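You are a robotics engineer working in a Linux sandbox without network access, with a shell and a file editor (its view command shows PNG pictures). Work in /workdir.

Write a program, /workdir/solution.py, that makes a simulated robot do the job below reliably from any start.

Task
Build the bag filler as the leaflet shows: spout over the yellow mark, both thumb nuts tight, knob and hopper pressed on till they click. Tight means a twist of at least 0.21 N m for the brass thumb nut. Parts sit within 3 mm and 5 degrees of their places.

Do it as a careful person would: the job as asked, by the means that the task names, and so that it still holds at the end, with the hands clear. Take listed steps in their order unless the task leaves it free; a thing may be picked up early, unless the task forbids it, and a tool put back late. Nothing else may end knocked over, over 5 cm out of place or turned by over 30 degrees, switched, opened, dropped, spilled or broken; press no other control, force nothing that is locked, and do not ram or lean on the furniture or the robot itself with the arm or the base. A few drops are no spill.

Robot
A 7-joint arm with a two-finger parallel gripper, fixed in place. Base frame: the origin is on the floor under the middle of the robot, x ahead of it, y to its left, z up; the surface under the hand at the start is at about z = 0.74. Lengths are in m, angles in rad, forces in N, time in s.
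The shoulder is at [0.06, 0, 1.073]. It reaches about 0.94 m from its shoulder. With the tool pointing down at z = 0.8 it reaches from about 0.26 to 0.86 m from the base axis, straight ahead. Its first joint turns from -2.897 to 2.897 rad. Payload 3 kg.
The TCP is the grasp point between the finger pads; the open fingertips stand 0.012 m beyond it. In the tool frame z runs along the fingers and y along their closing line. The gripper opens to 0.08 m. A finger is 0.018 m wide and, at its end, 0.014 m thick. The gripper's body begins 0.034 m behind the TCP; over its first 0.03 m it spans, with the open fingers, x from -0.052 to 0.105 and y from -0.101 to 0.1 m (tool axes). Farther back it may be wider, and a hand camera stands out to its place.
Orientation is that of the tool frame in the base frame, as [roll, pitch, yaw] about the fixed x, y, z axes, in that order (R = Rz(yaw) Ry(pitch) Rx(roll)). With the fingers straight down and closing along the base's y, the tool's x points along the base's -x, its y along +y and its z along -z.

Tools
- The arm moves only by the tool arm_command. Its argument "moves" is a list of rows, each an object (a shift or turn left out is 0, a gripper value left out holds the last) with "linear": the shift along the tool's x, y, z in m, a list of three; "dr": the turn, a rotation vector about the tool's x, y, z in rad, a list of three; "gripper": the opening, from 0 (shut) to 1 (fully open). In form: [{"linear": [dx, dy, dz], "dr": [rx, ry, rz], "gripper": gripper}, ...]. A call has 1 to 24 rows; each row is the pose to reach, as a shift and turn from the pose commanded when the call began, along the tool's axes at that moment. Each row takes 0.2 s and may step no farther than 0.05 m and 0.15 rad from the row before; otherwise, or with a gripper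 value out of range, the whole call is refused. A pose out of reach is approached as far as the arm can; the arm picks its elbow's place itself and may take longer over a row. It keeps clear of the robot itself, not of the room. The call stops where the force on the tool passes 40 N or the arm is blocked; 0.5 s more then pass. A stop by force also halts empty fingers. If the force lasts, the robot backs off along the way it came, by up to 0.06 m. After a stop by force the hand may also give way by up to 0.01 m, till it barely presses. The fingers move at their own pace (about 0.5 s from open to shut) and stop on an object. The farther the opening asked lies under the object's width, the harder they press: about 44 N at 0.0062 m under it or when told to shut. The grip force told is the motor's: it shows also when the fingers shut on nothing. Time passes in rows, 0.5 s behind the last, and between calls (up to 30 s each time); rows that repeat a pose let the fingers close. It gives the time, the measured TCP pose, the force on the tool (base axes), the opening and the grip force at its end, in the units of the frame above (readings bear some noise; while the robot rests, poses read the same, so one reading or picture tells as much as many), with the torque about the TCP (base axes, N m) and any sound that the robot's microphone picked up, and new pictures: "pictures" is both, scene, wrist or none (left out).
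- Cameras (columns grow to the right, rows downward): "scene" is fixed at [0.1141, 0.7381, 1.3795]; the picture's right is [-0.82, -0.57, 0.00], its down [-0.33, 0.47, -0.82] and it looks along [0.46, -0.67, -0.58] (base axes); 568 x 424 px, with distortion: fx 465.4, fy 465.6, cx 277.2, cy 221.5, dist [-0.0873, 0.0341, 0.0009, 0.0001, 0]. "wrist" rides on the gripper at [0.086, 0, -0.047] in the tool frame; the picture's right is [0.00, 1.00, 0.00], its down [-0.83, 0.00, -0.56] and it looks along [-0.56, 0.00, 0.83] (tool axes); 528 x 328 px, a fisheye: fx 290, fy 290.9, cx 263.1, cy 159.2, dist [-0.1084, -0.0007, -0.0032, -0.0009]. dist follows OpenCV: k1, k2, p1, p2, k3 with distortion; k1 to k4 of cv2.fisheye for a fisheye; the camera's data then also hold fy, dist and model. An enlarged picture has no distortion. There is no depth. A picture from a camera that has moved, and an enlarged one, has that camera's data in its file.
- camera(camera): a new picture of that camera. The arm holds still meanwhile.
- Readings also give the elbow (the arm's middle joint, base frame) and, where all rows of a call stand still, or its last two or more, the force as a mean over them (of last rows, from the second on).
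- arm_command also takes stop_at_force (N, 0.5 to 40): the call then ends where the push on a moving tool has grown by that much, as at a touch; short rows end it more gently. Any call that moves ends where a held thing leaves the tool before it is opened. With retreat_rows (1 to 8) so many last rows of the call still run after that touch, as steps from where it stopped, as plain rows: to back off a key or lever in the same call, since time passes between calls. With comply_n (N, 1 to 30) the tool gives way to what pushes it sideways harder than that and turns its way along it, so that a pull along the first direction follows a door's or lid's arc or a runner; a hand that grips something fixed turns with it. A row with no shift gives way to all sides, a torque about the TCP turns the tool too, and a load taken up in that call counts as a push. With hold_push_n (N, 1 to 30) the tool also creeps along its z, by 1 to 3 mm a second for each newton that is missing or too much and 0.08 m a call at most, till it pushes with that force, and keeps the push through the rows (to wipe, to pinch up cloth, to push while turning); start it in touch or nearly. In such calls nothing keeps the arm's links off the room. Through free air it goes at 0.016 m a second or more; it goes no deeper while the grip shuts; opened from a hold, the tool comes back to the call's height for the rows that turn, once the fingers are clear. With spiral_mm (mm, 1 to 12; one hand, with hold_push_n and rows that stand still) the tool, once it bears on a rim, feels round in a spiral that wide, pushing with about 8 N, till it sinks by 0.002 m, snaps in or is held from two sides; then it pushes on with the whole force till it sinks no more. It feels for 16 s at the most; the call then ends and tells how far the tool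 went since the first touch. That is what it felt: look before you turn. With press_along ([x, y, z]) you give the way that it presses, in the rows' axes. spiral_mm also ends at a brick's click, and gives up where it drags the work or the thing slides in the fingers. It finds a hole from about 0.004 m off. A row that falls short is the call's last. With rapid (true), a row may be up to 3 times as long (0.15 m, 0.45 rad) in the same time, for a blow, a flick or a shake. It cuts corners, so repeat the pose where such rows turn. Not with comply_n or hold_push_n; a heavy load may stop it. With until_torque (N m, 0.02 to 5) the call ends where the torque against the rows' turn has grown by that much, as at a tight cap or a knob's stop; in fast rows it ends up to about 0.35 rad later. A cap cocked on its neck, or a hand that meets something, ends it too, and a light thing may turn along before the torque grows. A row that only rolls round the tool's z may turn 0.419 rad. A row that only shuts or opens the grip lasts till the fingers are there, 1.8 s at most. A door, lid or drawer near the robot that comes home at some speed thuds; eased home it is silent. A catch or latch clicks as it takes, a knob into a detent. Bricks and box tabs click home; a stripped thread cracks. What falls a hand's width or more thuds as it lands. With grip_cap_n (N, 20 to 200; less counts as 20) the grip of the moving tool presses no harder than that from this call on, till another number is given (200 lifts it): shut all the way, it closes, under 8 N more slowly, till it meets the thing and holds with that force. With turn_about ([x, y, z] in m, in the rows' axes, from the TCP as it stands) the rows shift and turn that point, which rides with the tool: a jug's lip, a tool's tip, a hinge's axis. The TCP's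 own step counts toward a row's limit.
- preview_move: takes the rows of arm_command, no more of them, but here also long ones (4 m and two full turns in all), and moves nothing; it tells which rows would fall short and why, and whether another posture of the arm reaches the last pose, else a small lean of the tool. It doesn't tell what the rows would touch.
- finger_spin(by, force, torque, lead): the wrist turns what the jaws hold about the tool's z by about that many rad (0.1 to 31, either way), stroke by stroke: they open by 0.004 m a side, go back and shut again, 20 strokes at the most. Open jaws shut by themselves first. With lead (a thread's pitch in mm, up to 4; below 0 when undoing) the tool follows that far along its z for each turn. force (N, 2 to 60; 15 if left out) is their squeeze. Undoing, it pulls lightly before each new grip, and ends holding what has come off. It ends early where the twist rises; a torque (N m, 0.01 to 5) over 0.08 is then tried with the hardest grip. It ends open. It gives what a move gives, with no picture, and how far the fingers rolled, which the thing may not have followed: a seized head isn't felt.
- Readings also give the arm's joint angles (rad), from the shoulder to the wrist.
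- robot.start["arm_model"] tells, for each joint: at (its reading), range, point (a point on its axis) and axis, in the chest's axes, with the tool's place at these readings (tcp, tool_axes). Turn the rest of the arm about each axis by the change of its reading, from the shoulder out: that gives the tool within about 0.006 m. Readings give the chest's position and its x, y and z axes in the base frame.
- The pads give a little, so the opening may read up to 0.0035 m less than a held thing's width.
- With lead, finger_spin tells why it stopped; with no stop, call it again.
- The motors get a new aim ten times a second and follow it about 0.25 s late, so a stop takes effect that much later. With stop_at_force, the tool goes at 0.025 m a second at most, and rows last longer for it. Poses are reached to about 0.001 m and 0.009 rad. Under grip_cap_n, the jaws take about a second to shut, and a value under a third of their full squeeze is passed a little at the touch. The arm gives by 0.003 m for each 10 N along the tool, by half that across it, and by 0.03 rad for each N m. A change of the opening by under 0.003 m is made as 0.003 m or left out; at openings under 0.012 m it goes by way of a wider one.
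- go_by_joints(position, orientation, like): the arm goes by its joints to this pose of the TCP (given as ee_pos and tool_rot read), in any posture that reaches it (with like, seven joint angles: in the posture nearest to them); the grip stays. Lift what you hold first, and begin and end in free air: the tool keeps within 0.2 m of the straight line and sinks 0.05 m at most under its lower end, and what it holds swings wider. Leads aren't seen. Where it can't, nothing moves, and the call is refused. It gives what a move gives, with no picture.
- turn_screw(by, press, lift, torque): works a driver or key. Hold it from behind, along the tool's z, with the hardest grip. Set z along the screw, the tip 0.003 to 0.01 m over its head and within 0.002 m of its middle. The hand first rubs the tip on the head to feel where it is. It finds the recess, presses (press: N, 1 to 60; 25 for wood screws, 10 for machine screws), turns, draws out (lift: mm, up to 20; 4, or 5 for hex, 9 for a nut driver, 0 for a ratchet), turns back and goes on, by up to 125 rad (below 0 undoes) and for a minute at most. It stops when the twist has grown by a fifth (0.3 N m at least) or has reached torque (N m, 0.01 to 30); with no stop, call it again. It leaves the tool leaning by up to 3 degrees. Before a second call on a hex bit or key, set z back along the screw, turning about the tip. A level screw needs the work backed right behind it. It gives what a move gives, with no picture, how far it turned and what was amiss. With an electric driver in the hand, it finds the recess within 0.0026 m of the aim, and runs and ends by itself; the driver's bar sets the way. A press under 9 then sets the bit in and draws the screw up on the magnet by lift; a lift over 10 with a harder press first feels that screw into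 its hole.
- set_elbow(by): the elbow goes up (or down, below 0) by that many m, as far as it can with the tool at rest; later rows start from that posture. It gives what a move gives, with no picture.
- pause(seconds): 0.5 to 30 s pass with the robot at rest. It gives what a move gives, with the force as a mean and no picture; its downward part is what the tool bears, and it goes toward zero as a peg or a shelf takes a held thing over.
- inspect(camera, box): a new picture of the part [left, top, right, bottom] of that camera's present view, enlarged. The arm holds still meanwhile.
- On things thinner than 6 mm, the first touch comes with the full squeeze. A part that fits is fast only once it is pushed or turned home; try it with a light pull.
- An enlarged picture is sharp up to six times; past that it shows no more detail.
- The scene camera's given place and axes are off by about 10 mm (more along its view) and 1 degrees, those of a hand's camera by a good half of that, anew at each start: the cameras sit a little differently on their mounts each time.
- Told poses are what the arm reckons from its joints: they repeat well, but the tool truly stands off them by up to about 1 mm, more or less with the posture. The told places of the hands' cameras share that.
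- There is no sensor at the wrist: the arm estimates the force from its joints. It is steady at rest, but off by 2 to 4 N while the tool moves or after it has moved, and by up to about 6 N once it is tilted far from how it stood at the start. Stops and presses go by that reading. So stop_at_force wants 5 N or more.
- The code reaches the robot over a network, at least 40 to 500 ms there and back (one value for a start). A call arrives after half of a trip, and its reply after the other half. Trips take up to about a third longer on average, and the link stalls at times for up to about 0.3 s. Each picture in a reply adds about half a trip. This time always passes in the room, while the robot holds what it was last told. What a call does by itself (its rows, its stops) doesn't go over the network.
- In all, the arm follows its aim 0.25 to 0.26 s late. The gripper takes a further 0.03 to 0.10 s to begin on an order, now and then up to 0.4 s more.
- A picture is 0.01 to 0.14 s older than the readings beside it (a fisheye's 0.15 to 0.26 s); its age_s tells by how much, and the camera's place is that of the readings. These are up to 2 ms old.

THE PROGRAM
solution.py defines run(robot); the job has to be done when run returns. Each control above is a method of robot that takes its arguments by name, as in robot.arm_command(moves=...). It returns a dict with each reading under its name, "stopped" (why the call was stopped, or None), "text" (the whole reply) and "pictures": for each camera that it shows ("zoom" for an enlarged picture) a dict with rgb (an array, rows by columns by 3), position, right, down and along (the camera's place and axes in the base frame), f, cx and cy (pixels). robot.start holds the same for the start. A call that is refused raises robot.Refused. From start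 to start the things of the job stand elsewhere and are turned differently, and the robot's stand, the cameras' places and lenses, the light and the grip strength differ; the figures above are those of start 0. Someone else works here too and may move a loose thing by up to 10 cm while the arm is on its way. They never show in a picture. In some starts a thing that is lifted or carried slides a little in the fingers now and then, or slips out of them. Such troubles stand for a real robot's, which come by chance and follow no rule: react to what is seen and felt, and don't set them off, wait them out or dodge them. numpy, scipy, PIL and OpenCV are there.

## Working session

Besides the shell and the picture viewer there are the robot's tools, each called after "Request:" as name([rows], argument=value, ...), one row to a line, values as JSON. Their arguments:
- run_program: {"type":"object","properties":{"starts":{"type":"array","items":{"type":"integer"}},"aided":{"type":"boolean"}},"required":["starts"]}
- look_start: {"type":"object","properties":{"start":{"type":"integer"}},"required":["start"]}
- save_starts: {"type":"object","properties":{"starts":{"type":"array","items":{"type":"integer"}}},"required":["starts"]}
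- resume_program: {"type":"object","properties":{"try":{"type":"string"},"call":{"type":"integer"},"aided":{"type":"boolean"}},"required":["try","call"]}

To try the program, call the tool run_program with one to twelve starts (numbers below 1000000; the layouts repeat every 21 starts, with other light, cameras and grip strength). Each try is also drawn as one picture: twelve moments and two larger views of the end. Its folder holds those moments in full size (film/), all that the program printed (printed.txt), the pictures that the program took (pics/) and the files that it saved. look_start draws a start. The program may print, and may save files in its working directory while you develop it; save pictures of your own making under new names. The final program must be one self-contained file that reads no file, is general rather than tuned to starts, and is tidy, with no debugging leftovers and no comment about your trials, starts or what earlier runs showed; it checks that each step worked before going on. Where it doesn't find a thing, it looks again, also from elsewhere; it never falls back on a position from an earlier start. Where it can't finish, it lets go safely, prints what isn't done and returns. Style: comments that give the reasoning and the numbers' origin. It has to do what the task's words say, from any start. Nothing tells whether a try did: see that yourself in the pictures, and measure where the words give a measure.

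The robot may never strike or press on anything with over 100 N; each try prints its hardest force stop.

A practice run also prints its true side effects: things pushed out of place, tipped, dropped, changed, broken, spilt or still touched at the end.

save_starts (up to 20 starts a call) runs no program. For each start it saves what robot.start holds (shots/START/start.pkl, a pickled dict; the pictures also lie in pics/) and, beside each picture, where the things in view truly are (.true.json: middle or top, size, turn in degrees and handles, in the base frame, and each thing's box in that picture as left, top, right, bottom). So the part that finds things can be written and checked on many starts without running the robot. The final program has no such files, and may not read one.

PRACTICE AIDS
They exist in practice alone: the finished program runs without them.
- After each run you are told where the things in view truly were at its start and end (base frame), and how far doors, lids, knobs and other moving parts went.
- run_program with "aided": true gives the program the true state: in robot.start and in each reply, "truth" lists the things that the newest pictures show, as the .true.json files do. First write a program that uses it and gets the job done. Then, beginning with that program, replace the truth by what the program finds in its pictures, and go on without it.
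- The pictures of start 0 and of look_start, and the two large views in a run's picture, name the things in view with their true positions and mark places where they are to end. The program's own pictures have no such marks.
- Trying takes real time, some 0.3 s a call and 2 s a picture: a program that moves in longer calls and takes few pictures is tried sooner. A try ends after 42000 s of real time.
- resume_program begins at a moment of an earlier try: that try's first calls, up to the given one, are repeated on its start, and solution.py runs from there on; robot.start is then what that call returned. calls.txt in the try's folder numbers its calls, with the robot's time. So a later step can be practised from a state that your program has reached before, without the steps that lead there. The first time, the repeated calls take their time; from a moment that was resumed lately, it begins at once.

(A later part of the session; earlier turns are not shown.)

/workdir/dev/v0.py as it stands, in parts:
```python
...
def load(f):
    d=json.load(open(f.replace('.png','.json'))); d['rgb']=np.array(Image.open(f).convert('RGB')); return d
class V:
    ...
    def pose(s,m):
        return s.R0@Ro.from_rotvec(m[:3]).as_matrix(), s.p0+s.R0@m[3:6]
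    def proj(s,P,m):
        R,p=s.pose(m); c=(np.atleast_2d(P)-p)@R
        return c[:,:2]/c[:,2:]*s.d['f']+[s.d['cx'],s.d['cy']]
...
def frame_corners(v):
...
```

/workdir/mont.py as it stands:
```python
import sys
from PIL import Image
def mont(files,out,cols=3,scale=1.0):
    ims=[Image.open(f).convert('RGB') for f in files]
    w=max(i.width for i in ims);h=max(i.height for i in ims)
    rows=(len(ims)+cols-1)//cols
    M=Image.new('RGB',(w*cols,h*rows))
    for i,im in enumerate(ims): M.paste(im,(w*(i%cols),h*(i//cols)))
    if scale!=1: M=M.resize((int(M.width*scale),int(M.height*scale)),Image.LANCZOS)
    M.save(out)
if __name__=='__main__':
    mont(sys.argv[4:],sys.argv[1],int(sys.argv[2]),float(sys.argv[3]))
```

```bash
cd /workdir/dev; cat > cal1.py <<'E'
from v0 import *
fs=sorted(glob.glob('../runs/005_start0/pics/*zoom.png'))
vs=[V(load(f)) for f in fs[:7]]
def rect(x,w,h,z=0.75):
    c,s=np.cos(x[2]),np.sin(x[2])
    q=np.array([[-w,-h],[w,-h],[w,h],[-w,h]])/2
    return np.c_[q@np.array([[c,s],[-s,c]])+x[:2],np.full(4,z)]
obs=[]
for v in vs:
    q=frame_corners(v); 
    p=v.proj(rect([0.579,0.199,-1.55],.07,.05),np.zeros(6))
    q=np.array([q[np.argmin(np.linalg.norm(q-pp,axis=1))] for pp in p])
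    g=cv2.GaussianBlur(v.rgb[...,:2].astype(np.float32).mean(2),(0,0),1.2)
    H=cv2.getPerspectiveTransform(np.float32([[0,0],[70,0],[70,50],[0,50]]),np.float32(q))
    C=cv2.perspectiveTransform(np.float32([[[3.2,3.2],[66.8,3.2],[66.8,46.8],[3.2,46.8]]]),H)[0]
    Ls=[]
    for k in range(4):
        a,b=C[k],C[(k+1)%4]; t=(b-a)/np.linalg.norm(b-a); n=np.array([-t[1],t[0]]);o=[]
        for u in np.linspace(.1,.9,40):
            s=np.arange(-8,8.01,.5); P=a+(b-a)*u+s[:,None]*n
            pr=cv2.remap(g,P[:,0].astype(np.float32)[None],P[:,1].astype(np.float32)[None],cv2.INTER_LINEAR)[0]
            i=np.argmin(pr)
            if 4<i<len(s)-5 and pr[i]<0.6*min(pr[:4].max(),pr[-4:].max()):
                w=np.clip((pr.max()+pr[i])/2-pr,0,None); w[abs(np.arange(len(s))-i)>7]=0
                o.append((P*w[:,None]).sum(0)/w.sum())
        l=cv2.fitLine(np.float32(o),cv2.DIST_HUBER,0,.01,.01).ravel()
        Ls.append(np.cross([l[2],l[3],1],[l[2]+l[0],l[3]+l[1],1]))
    c=np.array([np.cross(Ls[k-1],Ls[k]) for k in range(4)]); c=c[:,:2]/c[:,2:]; obs.append(c); print(v.d['f'],v.d['cx'],v.d['cy'],v.rgb.shape,np.round(c,1).tolist())
def res(x): return np.concatenate([(v.proj(rect(x[6:9],x[9],x[10],x[11]),x[:6])-q).ravel() for v,q in zip(vs,obs)]+[x[:3]/.02,x[3:6]/.01,[(x[11]-.752)/.001]])
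r=least_squares(res,[0]*6+[0.579,0.2,-1.55,.064,.044,.752],x_scale='jac');x=r.x;print(np.round(x,4),np.std(r.fun)); print(np.round(r.fun[:56].reshape(7,8),1))
np.save('m0.npy',x)
E
python3 cal1.py
```

```text
1590.9 264.6 270.7 (528, 528, 3) [[366.5, 191.5], [66.0, 191.8], [79.8, 354.7], [360.3, 354.6]]
1590.9 264.6 264.6 (528, 528, 3) [[395.8, 286.3], [190.6, 101.9], [49.6, 225.0], [255.3, 392.4]]
1588.5 269.9 276.4 (528, 528, 3) [[338.2, 374.7], [354.7, 131.8], [146.2, 126.7], [150.2, 370.8]]
1590.9 264.6 267.9 (528, 528, 3) [[251.0, 138.1], [55.1, 317.7], [197.4, 421.4], [394.4, 258.1]]
1588.5 269.9 276.4 (528, 528, 3) [[131.0, 178.0], [153.1, 412.7], [338.0, 408.2], [335.6, 172.3]]
1590.9 270.3 270.7 (528, 528, 3) [[367.1, 154.9], [74.8, 156.1], [77.9, 352.6], [366.8, 351.0]]
1598.3 261.4 276.4 (528, 528, 3) [[363.8, 201.4], [59.0, 201.7], [77.4, 339.9], [356.4, 339.8]]
[ 5.2000e-03  1.2700e-02 -3.1200e-02  1.0000e-03  3.9000e-03 -1.6900e-02
  5.7840e-01  1.9850e-01 -1.5352e+00  6.3900e-02  4.3300e-02  7.5700e-01] 2.470502449593414
[[-3.2 -2.4 -2.6 -3.1 -2.4 -2.8 -2.9 -2.1]
 [ 3.3  1.3  2.6  1.5  3.6  1.6  4.   1.5]
 [ 2.6 -0.5  1.1 -1.3  1.1 -0.9  2.6 -0.6]
 [ 1.2 -1.8  0.7 -2.4  0.3 -1.2  1.  -0.6]
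 [ 0.7 -4.   0.1 -3.3  0.3 -2.3  0.9 -3. ]
 [-4.1  1.8 -3.9  2.2 -3.8  2.3 -3.8  1.8]
 [-0.6  5.   0.7  4.6  0.9  4.1 -0.2  4.6]]
```

```bash
cd /workdir; cat > solution.py <<'E'
import numpy as np, cv2, pickle
from scipy.spatial.transform import Rotation as Ro
def proj(p,P):
    d=np.array(P)-p['position']; v=np.array([d@p['right'],d@p['down'],d@p['along']])
    u,_=cv2.fisheye.projectPoints(v.reshape(1,1,3),np.zeros(3),np.zeros(3),np.array([[p['f'],0,p['cx']],[0,p['fy'],p['cy']],[0,0,1.]]),np.array(p['dist'],float))
    return u.ravel()
def down(yaw,tilt=0):
    return Ro.from_euler('z',yaw)*Ro.from_euler('y',tilt)*Ro.from_euler('xyz',[np.pi,0,np.pi])
class A:
    def __init__(s,robot):
        s.r=robot; s.last=robot.start
        s.p=np.array(robot.start['ee_pos']); s.R=Ro.from_euler('xyz',robot.start['tool_rot'])
    def go(s,p,R,**k):
        p=np.array(p,float)
        d=s.R.inv().apply(p-s.p); rv=(s.R.inv()*R).as_rotvec()
        n=int(max(2,np.ceil(np.linalg.norm(d)/.04),np.ceil(np.linalg.norm(rv)/.14)))
        if n>20:
            s.go((p+s.p)/2,s.R*Ro.from_rotvec(rv/2)); return s.go(p,R,**k)
        r=s.r.arm_command(moves=[dict(linear=list(d*min(i,n)/n),dr=list(rv*min(i,n)/n)) for i in range(1,n+4)],**k)
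        s.p,s.R=p,R; s.last=r
        if np.linalg.norm(np.array(r['ee_pos'])-p)>.004: s.p=np.array(r['ee_pos']); print(r['text'])
        print('go',np.round(p,4),'err mm',np.round((np.array(r['ee_pos'])-p)*1e3,2),'mrad',np.round((Ro.from_euler('xyz',r['tool_rot'])*R.inv()).as_rotvec()*1e3,1),r['stopped'])
        return r
def run(robot):
    a=A(robot); log=[]
    def snap(P,size):
        r=robot.camera(camera='wrist'); w=r['pictures']['wrist']
        u=proj(w,P); dist=np.linalg.norm(np.array(P)-w['position']); h=max(size/dist*290/2,27)
        z=robot.inspect(camera='wrist',box=[int(u[0]-h),int(u[1]-h),int(u[0]+h),int(u[1]+h)])
        log.append(dict(cmd=(a.p,a.R.as_matrix()),move=a.last,zoom=z['pictures']['zoom'],keys=list(z)))
    def view(P,dist,yaw,tilt,size,off=0):
        R=down(yaw,tilt)
        al=(R*Ro.from_euler('y',off)).apply([-0.5612,0,0.8277])
        cam=np.array(P)-al*dist
        a.go(cam-R.apply([0.086,0,-0.047]),R)
        snap(P,size)
    a.go([0.5,0.16,1.05],down(0))
    L=[0.579,0.199,0.752]
    for yaw,tilt in ((0,0),(0.8,0),(1.6,0),(-0.8,0),(-1.4,0),(0,0.5),(0,-0.2),(0,0)):
        view(L,0.34,yaw,tilt,0.11)
    for yaw in (0,1,2,3,0,-1.2):
        a.go([0.579,0.199,0.98],down(yaw)); snap(L,.11)
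    a.go([0.579,0.199,0.98],down(0)); snap(L,.11)
    for d in ([.0003,0,0],[.0003,0,0],[.0003,0,0],[0,.0003,0],[0,.0003,0],[0,.0003,0],[-.001,0,0],[0,-.001,0]):
        a.go(a.p+d,a.R); snap(L,.11)
    for d in (.002,.002,.002,-.002,-.002):
        a.go(a.p,Ro.from_euler('z',d)*a.R); snap(L,.11)
    a.go([0.4,0.0,1.05],down(0))
    for P,sz,yaw in (([0.662,-0.072,0.748],0.045,0.8),([0.696,0.093,0.756],0.05,0.6),([0.698,0,0.76],0.06,0.1),([0.709,-0.165,0.78],0.12,-0.2),([0.543,-0.084,0.755],0.15,1.0),([0.514,-0.261,0.755],0.11,0.2)):
        a.go([a.p[0],a.p[1],1.0],a.R)
        R=down(yaw,-0.45); al=(R*Ro.from_euler('y',-0.15)).apply([-0.5612,0,0.8277]); t=np.array(P)-al*0.3-R.apply([0.086,0,-0.047])
        a.go([t[0],t[1],1.0],R)
        view(P,0.3,yaw,-0.45,sz,-0.15)
    pickle.dump(log,open('log.pkl','wb'))
E
```

```text
(no output)
```

Request:
run_program(starts=[0])

```text
start 0: the program ran to its end; ended at 117 s after 117 calls; force stops 0; side effects: none; picture: runs/006_start0/film.png
truly, at the start (base frame, m): filler base middle [0.579, 0.159, 0.827], turned -89.0 degrees; long sleeve middle [0.76, 0.245, 0.795], turned 90.0 degrees; short sleeve middle [0.801, 0.44, 0.764], turned 34.0 degrees; long sleeve middle [0.76, 0.065, 0.795], turned 90.0 degrees; short sleeve middle [0.492, 0.182, 0.753], turned 154.0 degrees; white slide bed middle [0.565, 0.345, 0.748], turned -2.0 degrees; steel spout middle [0.698, 0.0, 0.76], turned 95.0 degrees; green portion slide middle [0.543, -0.084, 0.756], turned -27.0 degrees; grey top plate middle [0.69, 0.442, 0.745], turned 11.0 degrees; green hopper lid middle [0.514, -0.261, 0.756], turned -48.0 degrees; brass thumb nut middle [0.682, 0.197, 0.748], turned -133.0 degrees; brass thumb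 nut middle [0.662, -0.072, 0.748], turned -15.0 degrees; red slide knob middle [0.696, 0.093, 0.756], turned 82.0 degrees; hopper middle [0.709, -0.165, 0.779], turned -175.0 degrees; grinding cone middle [0.655, -0.305, 0.783], turned -90.0 degrees; wooden mill drawer middle [0.596, -0.405, 0.762], turned -90.0 degrees
truly, at the end (base frame, m): filler base middle [0.579, 0.159, 0.827], turned -89.0 degrees; long sleeve middle [0.76, 0.245, 0.795], turned 90.0 degrees; short sleeve middle [0.801, 0.44, 0.764], turned 34.0 degrees; long sleeve middle [0.76, 0.065, 0.795], turned 90.0 degrees; short sleeve middle [0.492, 0.182, 0.753], turned 154.0 degrees; white slide bed middle [0.565, 0.345, 0.748], turned -2.0 degrees; steel spout middle [0.698, 0.0, 0.76], turned 95.0 degrees; green portion slide middle [0.543, -0.084, 0.756], turned -27.0 degrees; grey top plate middle [0.69, 0.442, 0.745], turned 11.0 degrees; green hopper lid middle [0.514, -0.261, 0.756], turned -48.0 degrees; brass thumb nut middle [0.682, 0.197, 0.748], turned -133.0 degrees; brass thumb nut middle [0.662, -0.072, 0.748], turned -15.0 degrees; red slide knob middle [0.696, 0.093, 0.756], turned 82.0 degrees; hopper middle [0.709, -0.165, 0.779], turned -175.0 degrees; wooden mill drawer middle [0.596, -0.405, 0.762], turned -90.0 degrees; grinding cone middle [0.655, -0.305, 0.783], turned -90.0 degrees
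9  0.98  ] err mm [-0.4  0.   0. ] mrad [ 1.6 -4.   0.4] None
go [0.5796 0.199  0.98  ] err mm [-0.7  0.   0. ] mrad [ 1.6 -4.   0.4] None
go [0.5799 0.199  0.98  ] err mm [ 0.5 -0.2  0.2] mrad [ 1.6 -4.   0.4] None
go [0.5799 0.1993 0.98  ] err mm [0.  0.3 0.1] mrad [ 1.6 -4.   0.4] None
go [0.5799 0.1996 0.98  ] err mm [0.  0.  0.1] mrad [ 1.6 -4.   0.4] None
go [0.5799 0.1999 0.98  ] err mm [ 0.  -0.3  0.1] mrad [ 1.6 -4.   0.4] None
go [0.5789 0.1999 0.98  ] err mm [0.3 0.5 0.3] mrad [ 1.6 -4.   0.4] None
go [0.5789 0.1989 0.98  ] err mm [0.  0.1 0. ] mrad [ 1.6 -4.   0.4] None
go [0.5789 0.1989 0.98  ] err mm [0.  0.1 0. ] mrad [ 1.6 -4.  -1.6] None
go [0.5789 0.1989 0.98  ] err mm [0.  0.2 0. ] mrad [ 1.6 -4.  -3.6] None
go [0.5789 0.1989 0.98  ] err mm [0.  0.1 0. ] mrad [ 1.6 -3.   2.6] None
go [0.5789 0.1989 0.98  ] err mm [0.  0.1 0. ] mrad [ 1.6 -3.   4.6] None
go [0.5789 0.1989 0.98  ] err mm [-0.1  0.1  0. ] mrad [ 1.6 -4.  -1.4] None
go [0.4  0.   1.05] err mm [-0.4 -0.1 -0.1] mrad [ 1.6 -4.   0.6] None
go [0.4 0.  1. ] err mm [0.1 0.2 0. ] mrad [ 1.6 -4.   0.6] None
go [ 0.5357 -0.202   1.    ] err mm [ 0.3   0.54 -0.1 ] mrad [-1.2  3.1  0.3] None
go [ 0.5357 -0.202   0.853 ] err mm [ 0.1   0.14 -0.36] mrad [-1.2  3.1  0.3] None
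go [ 0.5357 -0.202   1.    ] err mm [-0.    0.24  0.4 ] mrad [-1.2  3.1  0.3] None
go [ 0.5464 -0.0094  1.    ] err mm [-0.08  0.26  0.6 ] mrad [-2.3  0.8  4.9] None
go [ 0.5464 -0.0094  0.861 ] err mm [ 0.72  0.36 -0.06] mrad [ 0.7 -2.  -1.7] None
go [ 0.5464 -0.0094  1.    ] err mm [-0.08  0.06  0.5 ] mrad [ 0.7 -2.  -1.7] None
go [ 0.5176 -0.0181  1.    ] err mm [ 0.07 -0.    0.  ] mrad [ 3.4 -1.7 -0.8] None
go [ 0.5176 -0.0181  0.865 ] err mm [ 0.47  0.1  -0.16] mrad [ 3.4 -1.7 -0.8] None
go [ 0.5176 -0.0181  1.    ] err mm [0.07 0.5  0.2 ] mrad [ 3.4 -1.7 -0.8] None
go [ 0.5313 -0.129   1.    ] err mm [-0.04 -0.01  0.3 ] mrad [-1.8 -1.7 -1.3] None
go [ 0.5313 -0.129   0.885 ] err mm [0.46 0.19 0.54] mrad [-1.8 -1.7  0.7] None
go [ 0.5313 -0.129   1.    ] err mm [-0.14 -0.01  0.2 ] mrad [-1.8 -1.7  0.7] None
go [ 0.4451 -0.2365  1.    ] err mm [-0.56 -0.06  0.1 ] mrad [ 5.8 -2.   2.3] None
go [ 0.4451 -0.2365  0.86  ] err mm [-0.36 -0.46  0.24] mrad [ 6.7 -2.6  0.3] None
go [ 0.4451 -0.2365  1.    ] err mm [0.04 0.64 0.1 ] mrad [-0.9  2.3  0.3] None
go [ 0.3363 -0.297   1.    ] err mm [-0.14 -0.09 -0.3 ] mrad [ 0.3  1.1 -1.1] None
go [ 0.3363 -0.297   0.86  ] err mm [ 0.26  0.41 -0.26] mrad [ 0.3  1.1 -1.1] None
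```

```bash
cd /workdir; python3 mont.py pics/m.png 3 1 $(ls runs/006_start0/pics/*zoom.png | tail -6); head -40 runs/006_start0/printed.txt
```

```text
go [0.5  0.16 1.05] err mm [-0.1  0.3  0.4] mrad [-0.4  2.   0.6] None
go [0.4742 0.199  0.9864] err mm [0.41 0.2  0.18] mrad [-0.4  2.   0.6] None
go [0.506  0.1238 0.9864] err mm [-0.18  0.18  0.18] mrad [-0.4 -0.4  0.6] None
go [0.5821 0.0942 0.9864] err mm [-0.16  0.46  0.08] mrad [-2.  -1.6 -3.4] None
go [0.506  0.2742 0.9864] err mm [0.22 0.22 0.18] mrad [-1.1  1.1  4.4] None
go [0.5612 0.3023 0.9864] err mm [-0.09 -0.18  0.48] mrad [-2.2  1.2  2.4] None
go [0.5994 0.199  1.008 ] err mm [-0.21 -0.2   0.23] mrad [-1.4 -3.  -0.8] None
go [0.4297 0.199  0.9609] err mm [-0.01  0.3  -0.12] mrad [-0.6 -1.  -0.7] None
go [0.4742 0.199  0.9864] err mm [-0.29 -0.3  -0.02] mrad [ 3.6 -7.   3.6] None
go [0.579 0.199 0.98 ] err mm [-0.2 -0.4  0.1] mrad [-1.6  2.   3.6] None
go [0.579 0.199 0.98 ] err mm [-0.3 -0.2  0.3] mrad [-1.4  1.6  1.6] None
go [0.579 0.199 0.98 ] err mm [-0.3 -0.1  0.5] mrad [-4.3 -0.2  1.6] None
go [0.579 0.199 0.98 ] err mm [-0.4  0.1  0.5] mrad [-1.9 -1.8  1.6] None
go [0.579 0.199 0.98 ] err mm [ 0.1  0.  -0.1] mrad [-2.1 -1.5  4.6] None
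go [0.579 0.199 0.98 ] err mm [ 0.1 -0.3 -0.2] mrad [-3.6 -0.   1.6] None
go [0.579 0.199 0.98 ] err mm [ 0.  -0.3  0.1] mrad [2.8 3.9 4.4] None
go [0.579 0.199 0.98 ] err mm [-0.1  0.   0. ] mrad [ 1.6 -4.   0.4] None
go [0.5793 0.199  0.98  ] err mm [-0.4  0.   0. ] mrad [ 1.6 -4.   0.4] None
go [0.5796 0.199  0.98  ] err mm [-0.7  0.   0. ] mrad [ 1.6 -4.   0.4] None
go [0.5799 0.199  0.98  ] err mm [ 0.5 -0.2  0.2] mrad [ 1.6 -4.   0.4] None
go [0.5799 0.1993 0.98  ] err mm [0.  0.3 0.1] mrad [ 1.6 -4.   0.4] None
go [0.5799 0.1996 0.98  ] err mm [0.  0.  0.1] mrad [ 1.6 -4.   0.4] None
go [0.5799 0.1999 0.98  ] err mm [ 0.  -0.3  0.1] mrad [ 1.6 -4.   0.4] None
go [0.5789 0.1999 0.98  ] err mm [0.3 0.5 0.3] mrad [ 1.6 -4.   0.4] None
go [0.5789 0.1989 0.98  ] err mm [0.  0.1 0. ] mrad [ 1.6 -4.   0.4] None
go [0.5789 0.1989 0.98  ] err mm [0.  0.1 0. ] mrad [ 1.6 -4.  -1.6] None
go [0.5789 0.1989 0.98  ] err mm [0.  0.2 0. ] mrad [ 1.6 -4.  -3.6] None
go [0.5789 0.1989 0.98  ] err mm [0.  0.1 0. ] mrad [ 1.6 -3.   2.6] None
go [0.5789 0.1989 0.98  ] err mm [0.  0.1 0. ] mrad [ 1.6 -3.   4.6] None
go [0.5789 0.1989 0.98  ] err mm [-0.1  0.1  0. ] mrad [ 1.6 -4.  -1.4] None
go [0.4  0.   1.05] err mm [-0.4 -0.1 -0.1] mrad [ 1.6 -4.   0.6] None
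go [0.4 0.  1. ] err mm [0.1 0.2 0. ] mrad [ 1.6 -4.   0.6] None
go [ 0.5357 -0.202   1.    ] err mm [ 0.3   0.54 -0.1 ] mrad [-1.2  3.1  0.3] None
go [ 0.5357 -0.202   0.853 ] err mm [ 0.1   0.14 -0.36] mrad [-1.2  3.1  0.3] None
go [ 0.5357 -0.202   1.    ] err mm [-0.    0.24  0.4 ] mrad [-1.2  3.1  0.3] None
go [ 0.5464 -0.0094  1.    ] err mm [-0.08  0.26  0.6 ] mrad [-2.3  0.8  4.9] None
go [ 0.5464 -0.0094  0.861 ] err mm [ 0.72  0.36 -0.06] mrad [ 0.7 -2.  -1.7] None
go [ 0.5464 -0.0094  1.    ] err mm [-0.08  0.06  0.5 ] mrad [ 0.7 -2.  -1.7] None
go [ 0.5176 -0.0181  1.    ] err mm [ 0.07 -0.    0.  ] mrad [ 3.4 -1.7 -0.8] None
go [ 0.5176 -0.0181  0.865 ] err mm [ 0.47  0.1  -0.16] mrad [ 3.4 -1.7 -0.8] None
```

View /workdir/pics/m.png

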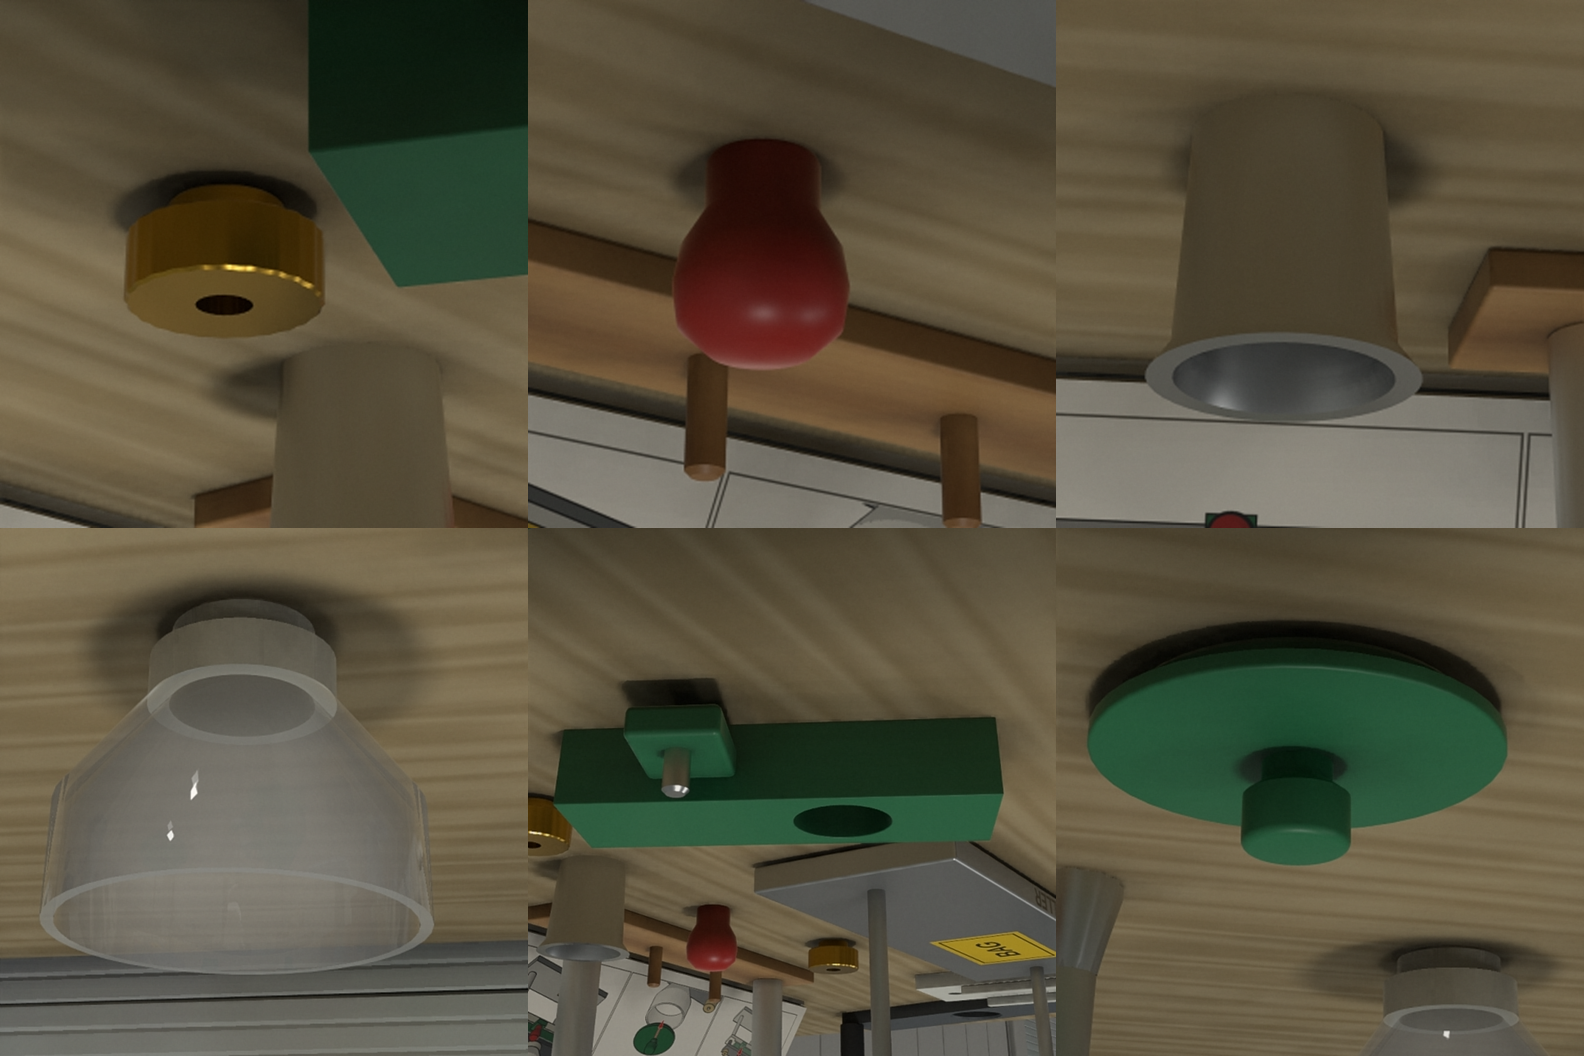

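```bash
cd /workdir/dev; cat >> v0.py <<'E'
def rect(x,w,h,z=0.75):
    c,s=np.cos(x[2]),np.sin(x[2])
    q=np.array([[-w,-h],[w,-h],[w,h],[-w,h]])/2
    return np.c_[q@np.array([[c,s],[-s,c]])+x[:2],np.full(4,z)]
def corners(v,x0):
    q=frame_corners(v); 
    p=v.proj(rect(x0,.07,.05),np.zeros(6))
    q=np.array([q[np.argmin(np.linalg.norm(q-pp,axis=1))] for pp in p])
    g=cv2.GaussianBlur(v.rgb[...,:2].astype(np.float32).mean(2),(0,0),1.2)
    H=cv2.getPerspectiveTransform(np.float32([[0,0],[70,0],[70,50],[0,50]]),np.float32(q))
    C=cv2.perspectiveTransform(np.float32([[[3.2,3.2],[66.8,3.2],[66.8,46.8],[3.2,46.8]]]),H)[0]
    Ls=[]
    for k in range(4):
        a,b=C[k],C[(k+1)%4]; t=(b-a)/np.linalg.norm(b-a); n=np.array([-t[1],t[0]]);o=[]
        for u in np.linspace(.1,.9,40):
            s=np.arange(-9,9.01,.5); P=a+(b-a)*u+s[:,None]*n
            pr=cv2.remap(g,P[:,0].astype(np.float32)[None],P[:,1].astype(np.float32)[None],cv2.INTER_LINEAR)[0]
            i=np.argmin(pr)
            if 4<i<len(s)-5 and pr[i]<0.6*min(pr[:4].max(),pr[-4:].max()):
                w=np.clip((pr.max()+pr[i])/2-pr,0,None); w[abs(np.arange(len(s))-i)>7]=0
                o.append((P*w[:,None]).sum(0)/w.sum())
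        l=cv2.fitLine(np.float32(o),cv2.DIST_HUBER,0,.01,.01).ravel()
        Ls.append(np.cross([l[2],l[3],1],[l[2]+l[0],l[3]+l[1],1]))
    c=np.array([np.cross(Ls[k-1],Ls[k]) for k in range(4)]); return c[:,:2]/c[:,2:]
MR=Ro.from_matrix(np.c_[[0,1,0],[-0.8271,0,-0.5621],[-0.5621,0,0.8271]]).as_matrix(); MP=np.array([.086,0,-.047])
E
cat > cal2.py <<'E'
from v0 import *
import pickle
np.set_printoptions(linewidth=200,suppress=True)
log=pickle.load(open('../runs/006_start0/log.pkl','rb'))[:28]
print(log[0]['keys'])
for src in ('cam','cmd','ee'):
    vs=[V(l['zoom']) for l in log]
    obs=[corners(v,[0.579,0.199,-1.55]) for v in vs]
    for v,l in zip(vs,log):
        if src=='cmd': p,R=l['cmd']
        if src=='ee': p,R=np.array(l['move']['ee_pos']),Ro.from_euler('xyz',l['move']['tool_rot']).as_matrix()
        if src!='cam': v.R0=R@MR; v.p0=p+R@MP
    def res(x,n=15): return np.concatenate([(v.proj(rect(x[6:9],x[9],x[10],x[11]),x[:6])-q).ravel() for v,q in zip(vs[:n],obs)]+[x[:3]/.02,x[3:6]/.01,[(x[11]-.752)/.001]])
    r=least_squares(res,[0]*6+[0.579,0.2,-1.55,.064,.044,.752],x_scale='jac');x=r.x;print(src,np.round(x,4),np.std(r.fun)); e=res(x,28)[:28*8].reshape(28,4,2);print(np.round(e.mean(1).T,1)); print(np.round(e.std(1).mean(1),1))
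E
python3 cal2.py
```

```text
['stopped', 'text', '5.49 times; it has an f, cx and cy of its own', 'pictures']
cam [ 0.0029  0.0116 -0.0174  0.0013  0.0003 -0.0041  0.5778  0.1983 -1.5488  0.0622  0.0422  0.7525] 0.7038529698110026
[[ 0.9  0.  -0.7  0.6 -0.5 -0.5  0.3 -0.1 -0.8  0.2  0.2  0.7  0.5 -0.6 -0.3 -0.3 -0.3  0.8  0.9  0.8  0.8  0.1  0.2  0.1  0.2  0.5  0.2  0.2]
 [-1.2  0.6 -0.4  0.  -1.7  0.6  1.8  0.3  0.1 -0.4  0.2  0.  -0.7  1.2 -0.4 -0.4 -0.4  0.8 -0.1 -0.1 -0.  -0.6  0.5  0.8  0.9  1.4  1.3  0.2]]
[0.1 0.1 0.1 0.1 0.2 0.1 0.1 0.1 0.  0.  0.  0.1 0.1 0.3 0.  0.  0.  0.1 0.  0.  0.1 0.2 0.1 0.1 0.1 0.1 0.1 0.1]
cmd [ 0.0027  0.0126 -0.0187  0.0011  0.0016 -0.0062  0.5777  0.199  -1.5479  0.0624  0.0423  0.7542] 2.0119311252901464
[[ 0.   0.8 -3.3  1.3 -0.6 -3.   1.2  3.6 -2.5  2.   2.3  0.4 -3.  -2.   2.7  2.7  2.7  1.7  3.9  2.5  1.3  4.4  2.9  2.9  2.9  2.9  3.   2.9]
 [-0.6 -0.2 -1.5 -1.2  0.9 -0.4 -1.8  4.8 -1.  -0.9 -0.4  0.8  1.4 -2.8  3.   1.7  0.5  5.3  3.2  2.9  2.9  4.5  3.5  3.4  3.5  3.4  3.3  3.2]]
[0.1 0.1 0.4 0.3 0.2 0.2 0.2 0.2 0.3 0.1 0.1 0.1 0.3 0.4 0.4 0.3 0.3 0.4 0.4 0.4 0.3 0.6 0.4 0.6 0.8 0.3 0.4 0.6]
ee [ 0.0033  0.0104 -0.0171  0.0017  0.0011 -0.0038  0.5777  0.1987 -1.5487  0.062   0.0421  0.7537] 0.6798149882590564
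[[-0.9  0.3  0.6 -0.5  1.1 -0.5  0.7 -0.7 -0.5  0.2 -0.2 -0.1  0.5  0.2 -0.1 -0.1 -0.1 -0.1 -0.1 -0.2 -0.2 -0.4 -0.2 -0.2 -0.6 -0.3 -0.2 -0.2]
 [ 1.4  0.4 -0.1  0.7 -0.5 -0.2 -1.1 -0.6  0.7  0.2  1.  -0.5  0.3 -0.1 -1.5 -1.5 -1.4 -1.9 -1.9 -2.1 -2.1 -2.  -1.4 -1.5 -1.4 -0.6 -0.6 -1.3]]
[0.1 0.  0.1 0.1 0.2 0.  0.1 0.2 0.1 0.  0.1 0.1 0.  0.  0.1 0.1 0.1 0.2 0.2 0.2 0.2 0.1 0.1 0.1 0.1 0.  0.  0.1]
```

```bash
cd /workdir
cat > solution.py <<'E'
import numpy as np, cv2, pickle
from scipy.spatial.transform import Rotation as Ro
def proj(p,P):
    d=np.array(P)-p['position']; v=np.array([d@p['right'],d@p['down'],d@p['along']])
    u,_=cv2.fisheye.projectPoints(v.reshape(1,1,3),np.zeros(3),np.zeros(3),np.array([[p['f'],0,p['cx']],[0,p['fy'],p['cy']],[0,0,1.]]),np.array(p['dist'],float))
    return u.ravel()
def down(yaw,tilt=0):
    return Ro.from_euler('z',yaw)*Ro.from_euler('y',tilt)*Ro.from_euler('xyz',[np.pi,0,np.pi])
class A:
    def __init__(s,robot):
        s.r=robot; s.last=robot.start
        s.p=np.array(robot.start['ee_pos']); s.R=Ro.from_euler('xyz',robot.start['tool_rot'])
    def go(s,p,R,**k):
        p=np.array(p,float)
        d=s.R.inv().apply(p-s.p); rv=(s.R.inv()*R).as_rotvec()
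        n=int(max(2,np.ceil(np.linalg.norm(d)/.04),np.ceil(np.linalg.norm(rv)/.14)))
        if n>20:
            s.go((p+s.p)/2,s.R*Ro.from_rotvec(rv/2)); return s.go(p,R,**k)
        r=s.r.arm_command(moves=[dict(linear=list(d*min(i,n)/n),dr=list(rv*min(i,n)/n)) for i in range(1,n+4)],**k)
        s.p,s.R=p,R; s.last=r
        if np.linalg.norm(np.array(r['ee_pos'])-p)>.004: s.p=np.array(r['ee_pos']); s.R=Ro.from_euler('xyz',r['tool_rot']); print(r['text'].split('clock')[0])
        return r
def run(robot):
    a=A(robot); log=[]
    p=robot.start['pictures']['scene']; im=cv2.GaussianBlur(p['rgb'].astype(np.float32),(0,0),.8)
    r,g,b=im.transpose(2,0,1); m=((g-b)/(g+10)>.6)&(g>.62*r)&(g<1.0*r)&(r>50)
    n,l,st,c=cv2.connectedComponentsWithStats(cv2.morphologyEx(m.astype(np.uint8),cv2.MORPH_CLOSE,np.ones((3,3))))
    i=1+np.argmax(st[1:,4]); u=cv2.undistortPoints(c[i].reshape(1,1,2),np.array([[p['f'],0,p['cx']],[0,p['fy'],p['cy']],[0,0,1.]]),np.array(p['dist'],float)).ravel()
    d=u[0]*p['right']+u[1]*p['down']+p['along']; L=p['position']+d*(.752-p['position'][2])/d[2]
    az=np.arctan2(L[1],L[0]-.06)
    def rec(tag,box):
        r=robot.camera(camera='wrist')
        w=r['pictures']['wrist']
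        if callable(box): box=box(w)
        z=robot.inspect(camera='wrist',box=box)
        log.append(dict(tag=tag,move={k:v for k,v in a.last.items() if k!='pictures'},wrist=w,zoom=z['pictures']['zoom']))
    def lab(size):
        def f(w):
            u=proj(w,L); h=max(size/np.linalg.norm(L-w['position'])*290/2,30)
            return [int(max(u[0]-h,0)),int(max(u[1]-h,0)),int(min(u[0]+h,528)),int(min(u[1]+h,328))]
        return f
    a.go([a.p[0],a.p[1],1.08],down(0))
    for k in range(-4,4):
        t=az+k*.3; a.go([.06+.38*np.cos(t),.38*np.sin(t),1.08],down(t,.1)); rec('in',[113,0,413,300])
    for k in range(3,-5,-1):
        t=az+k*.3; a.go([.06+.62*np.cos(t),.62*np.sin(t),1.08],down(t,.45)); rec('out',[113,0,413,300])
    for k,(yaw,tilt,h,back) in enumerate(((0,.3,.34,.0),(0,0,.2,.05),(-1.5,0,.2,.03),(-1.5,0,.4,.03),(0,-.25,.25,.15),(1.5,0,.2,.03),(1.5,0,.4,.03),(3,0,.2,0),(3,0,.36,0),(1.5,.3,.25,0),(0,0,.4,.1))):
        t=az+yaw; a.go(L+[-back*np.cos(t),-back*np.sin(t),h],down(t,tilt)); rec('cal',lab(.14))
    pickle.dump(dict(L=L,log=log),open('log.pkl','wb'))
E
```

```text
(no output)
```

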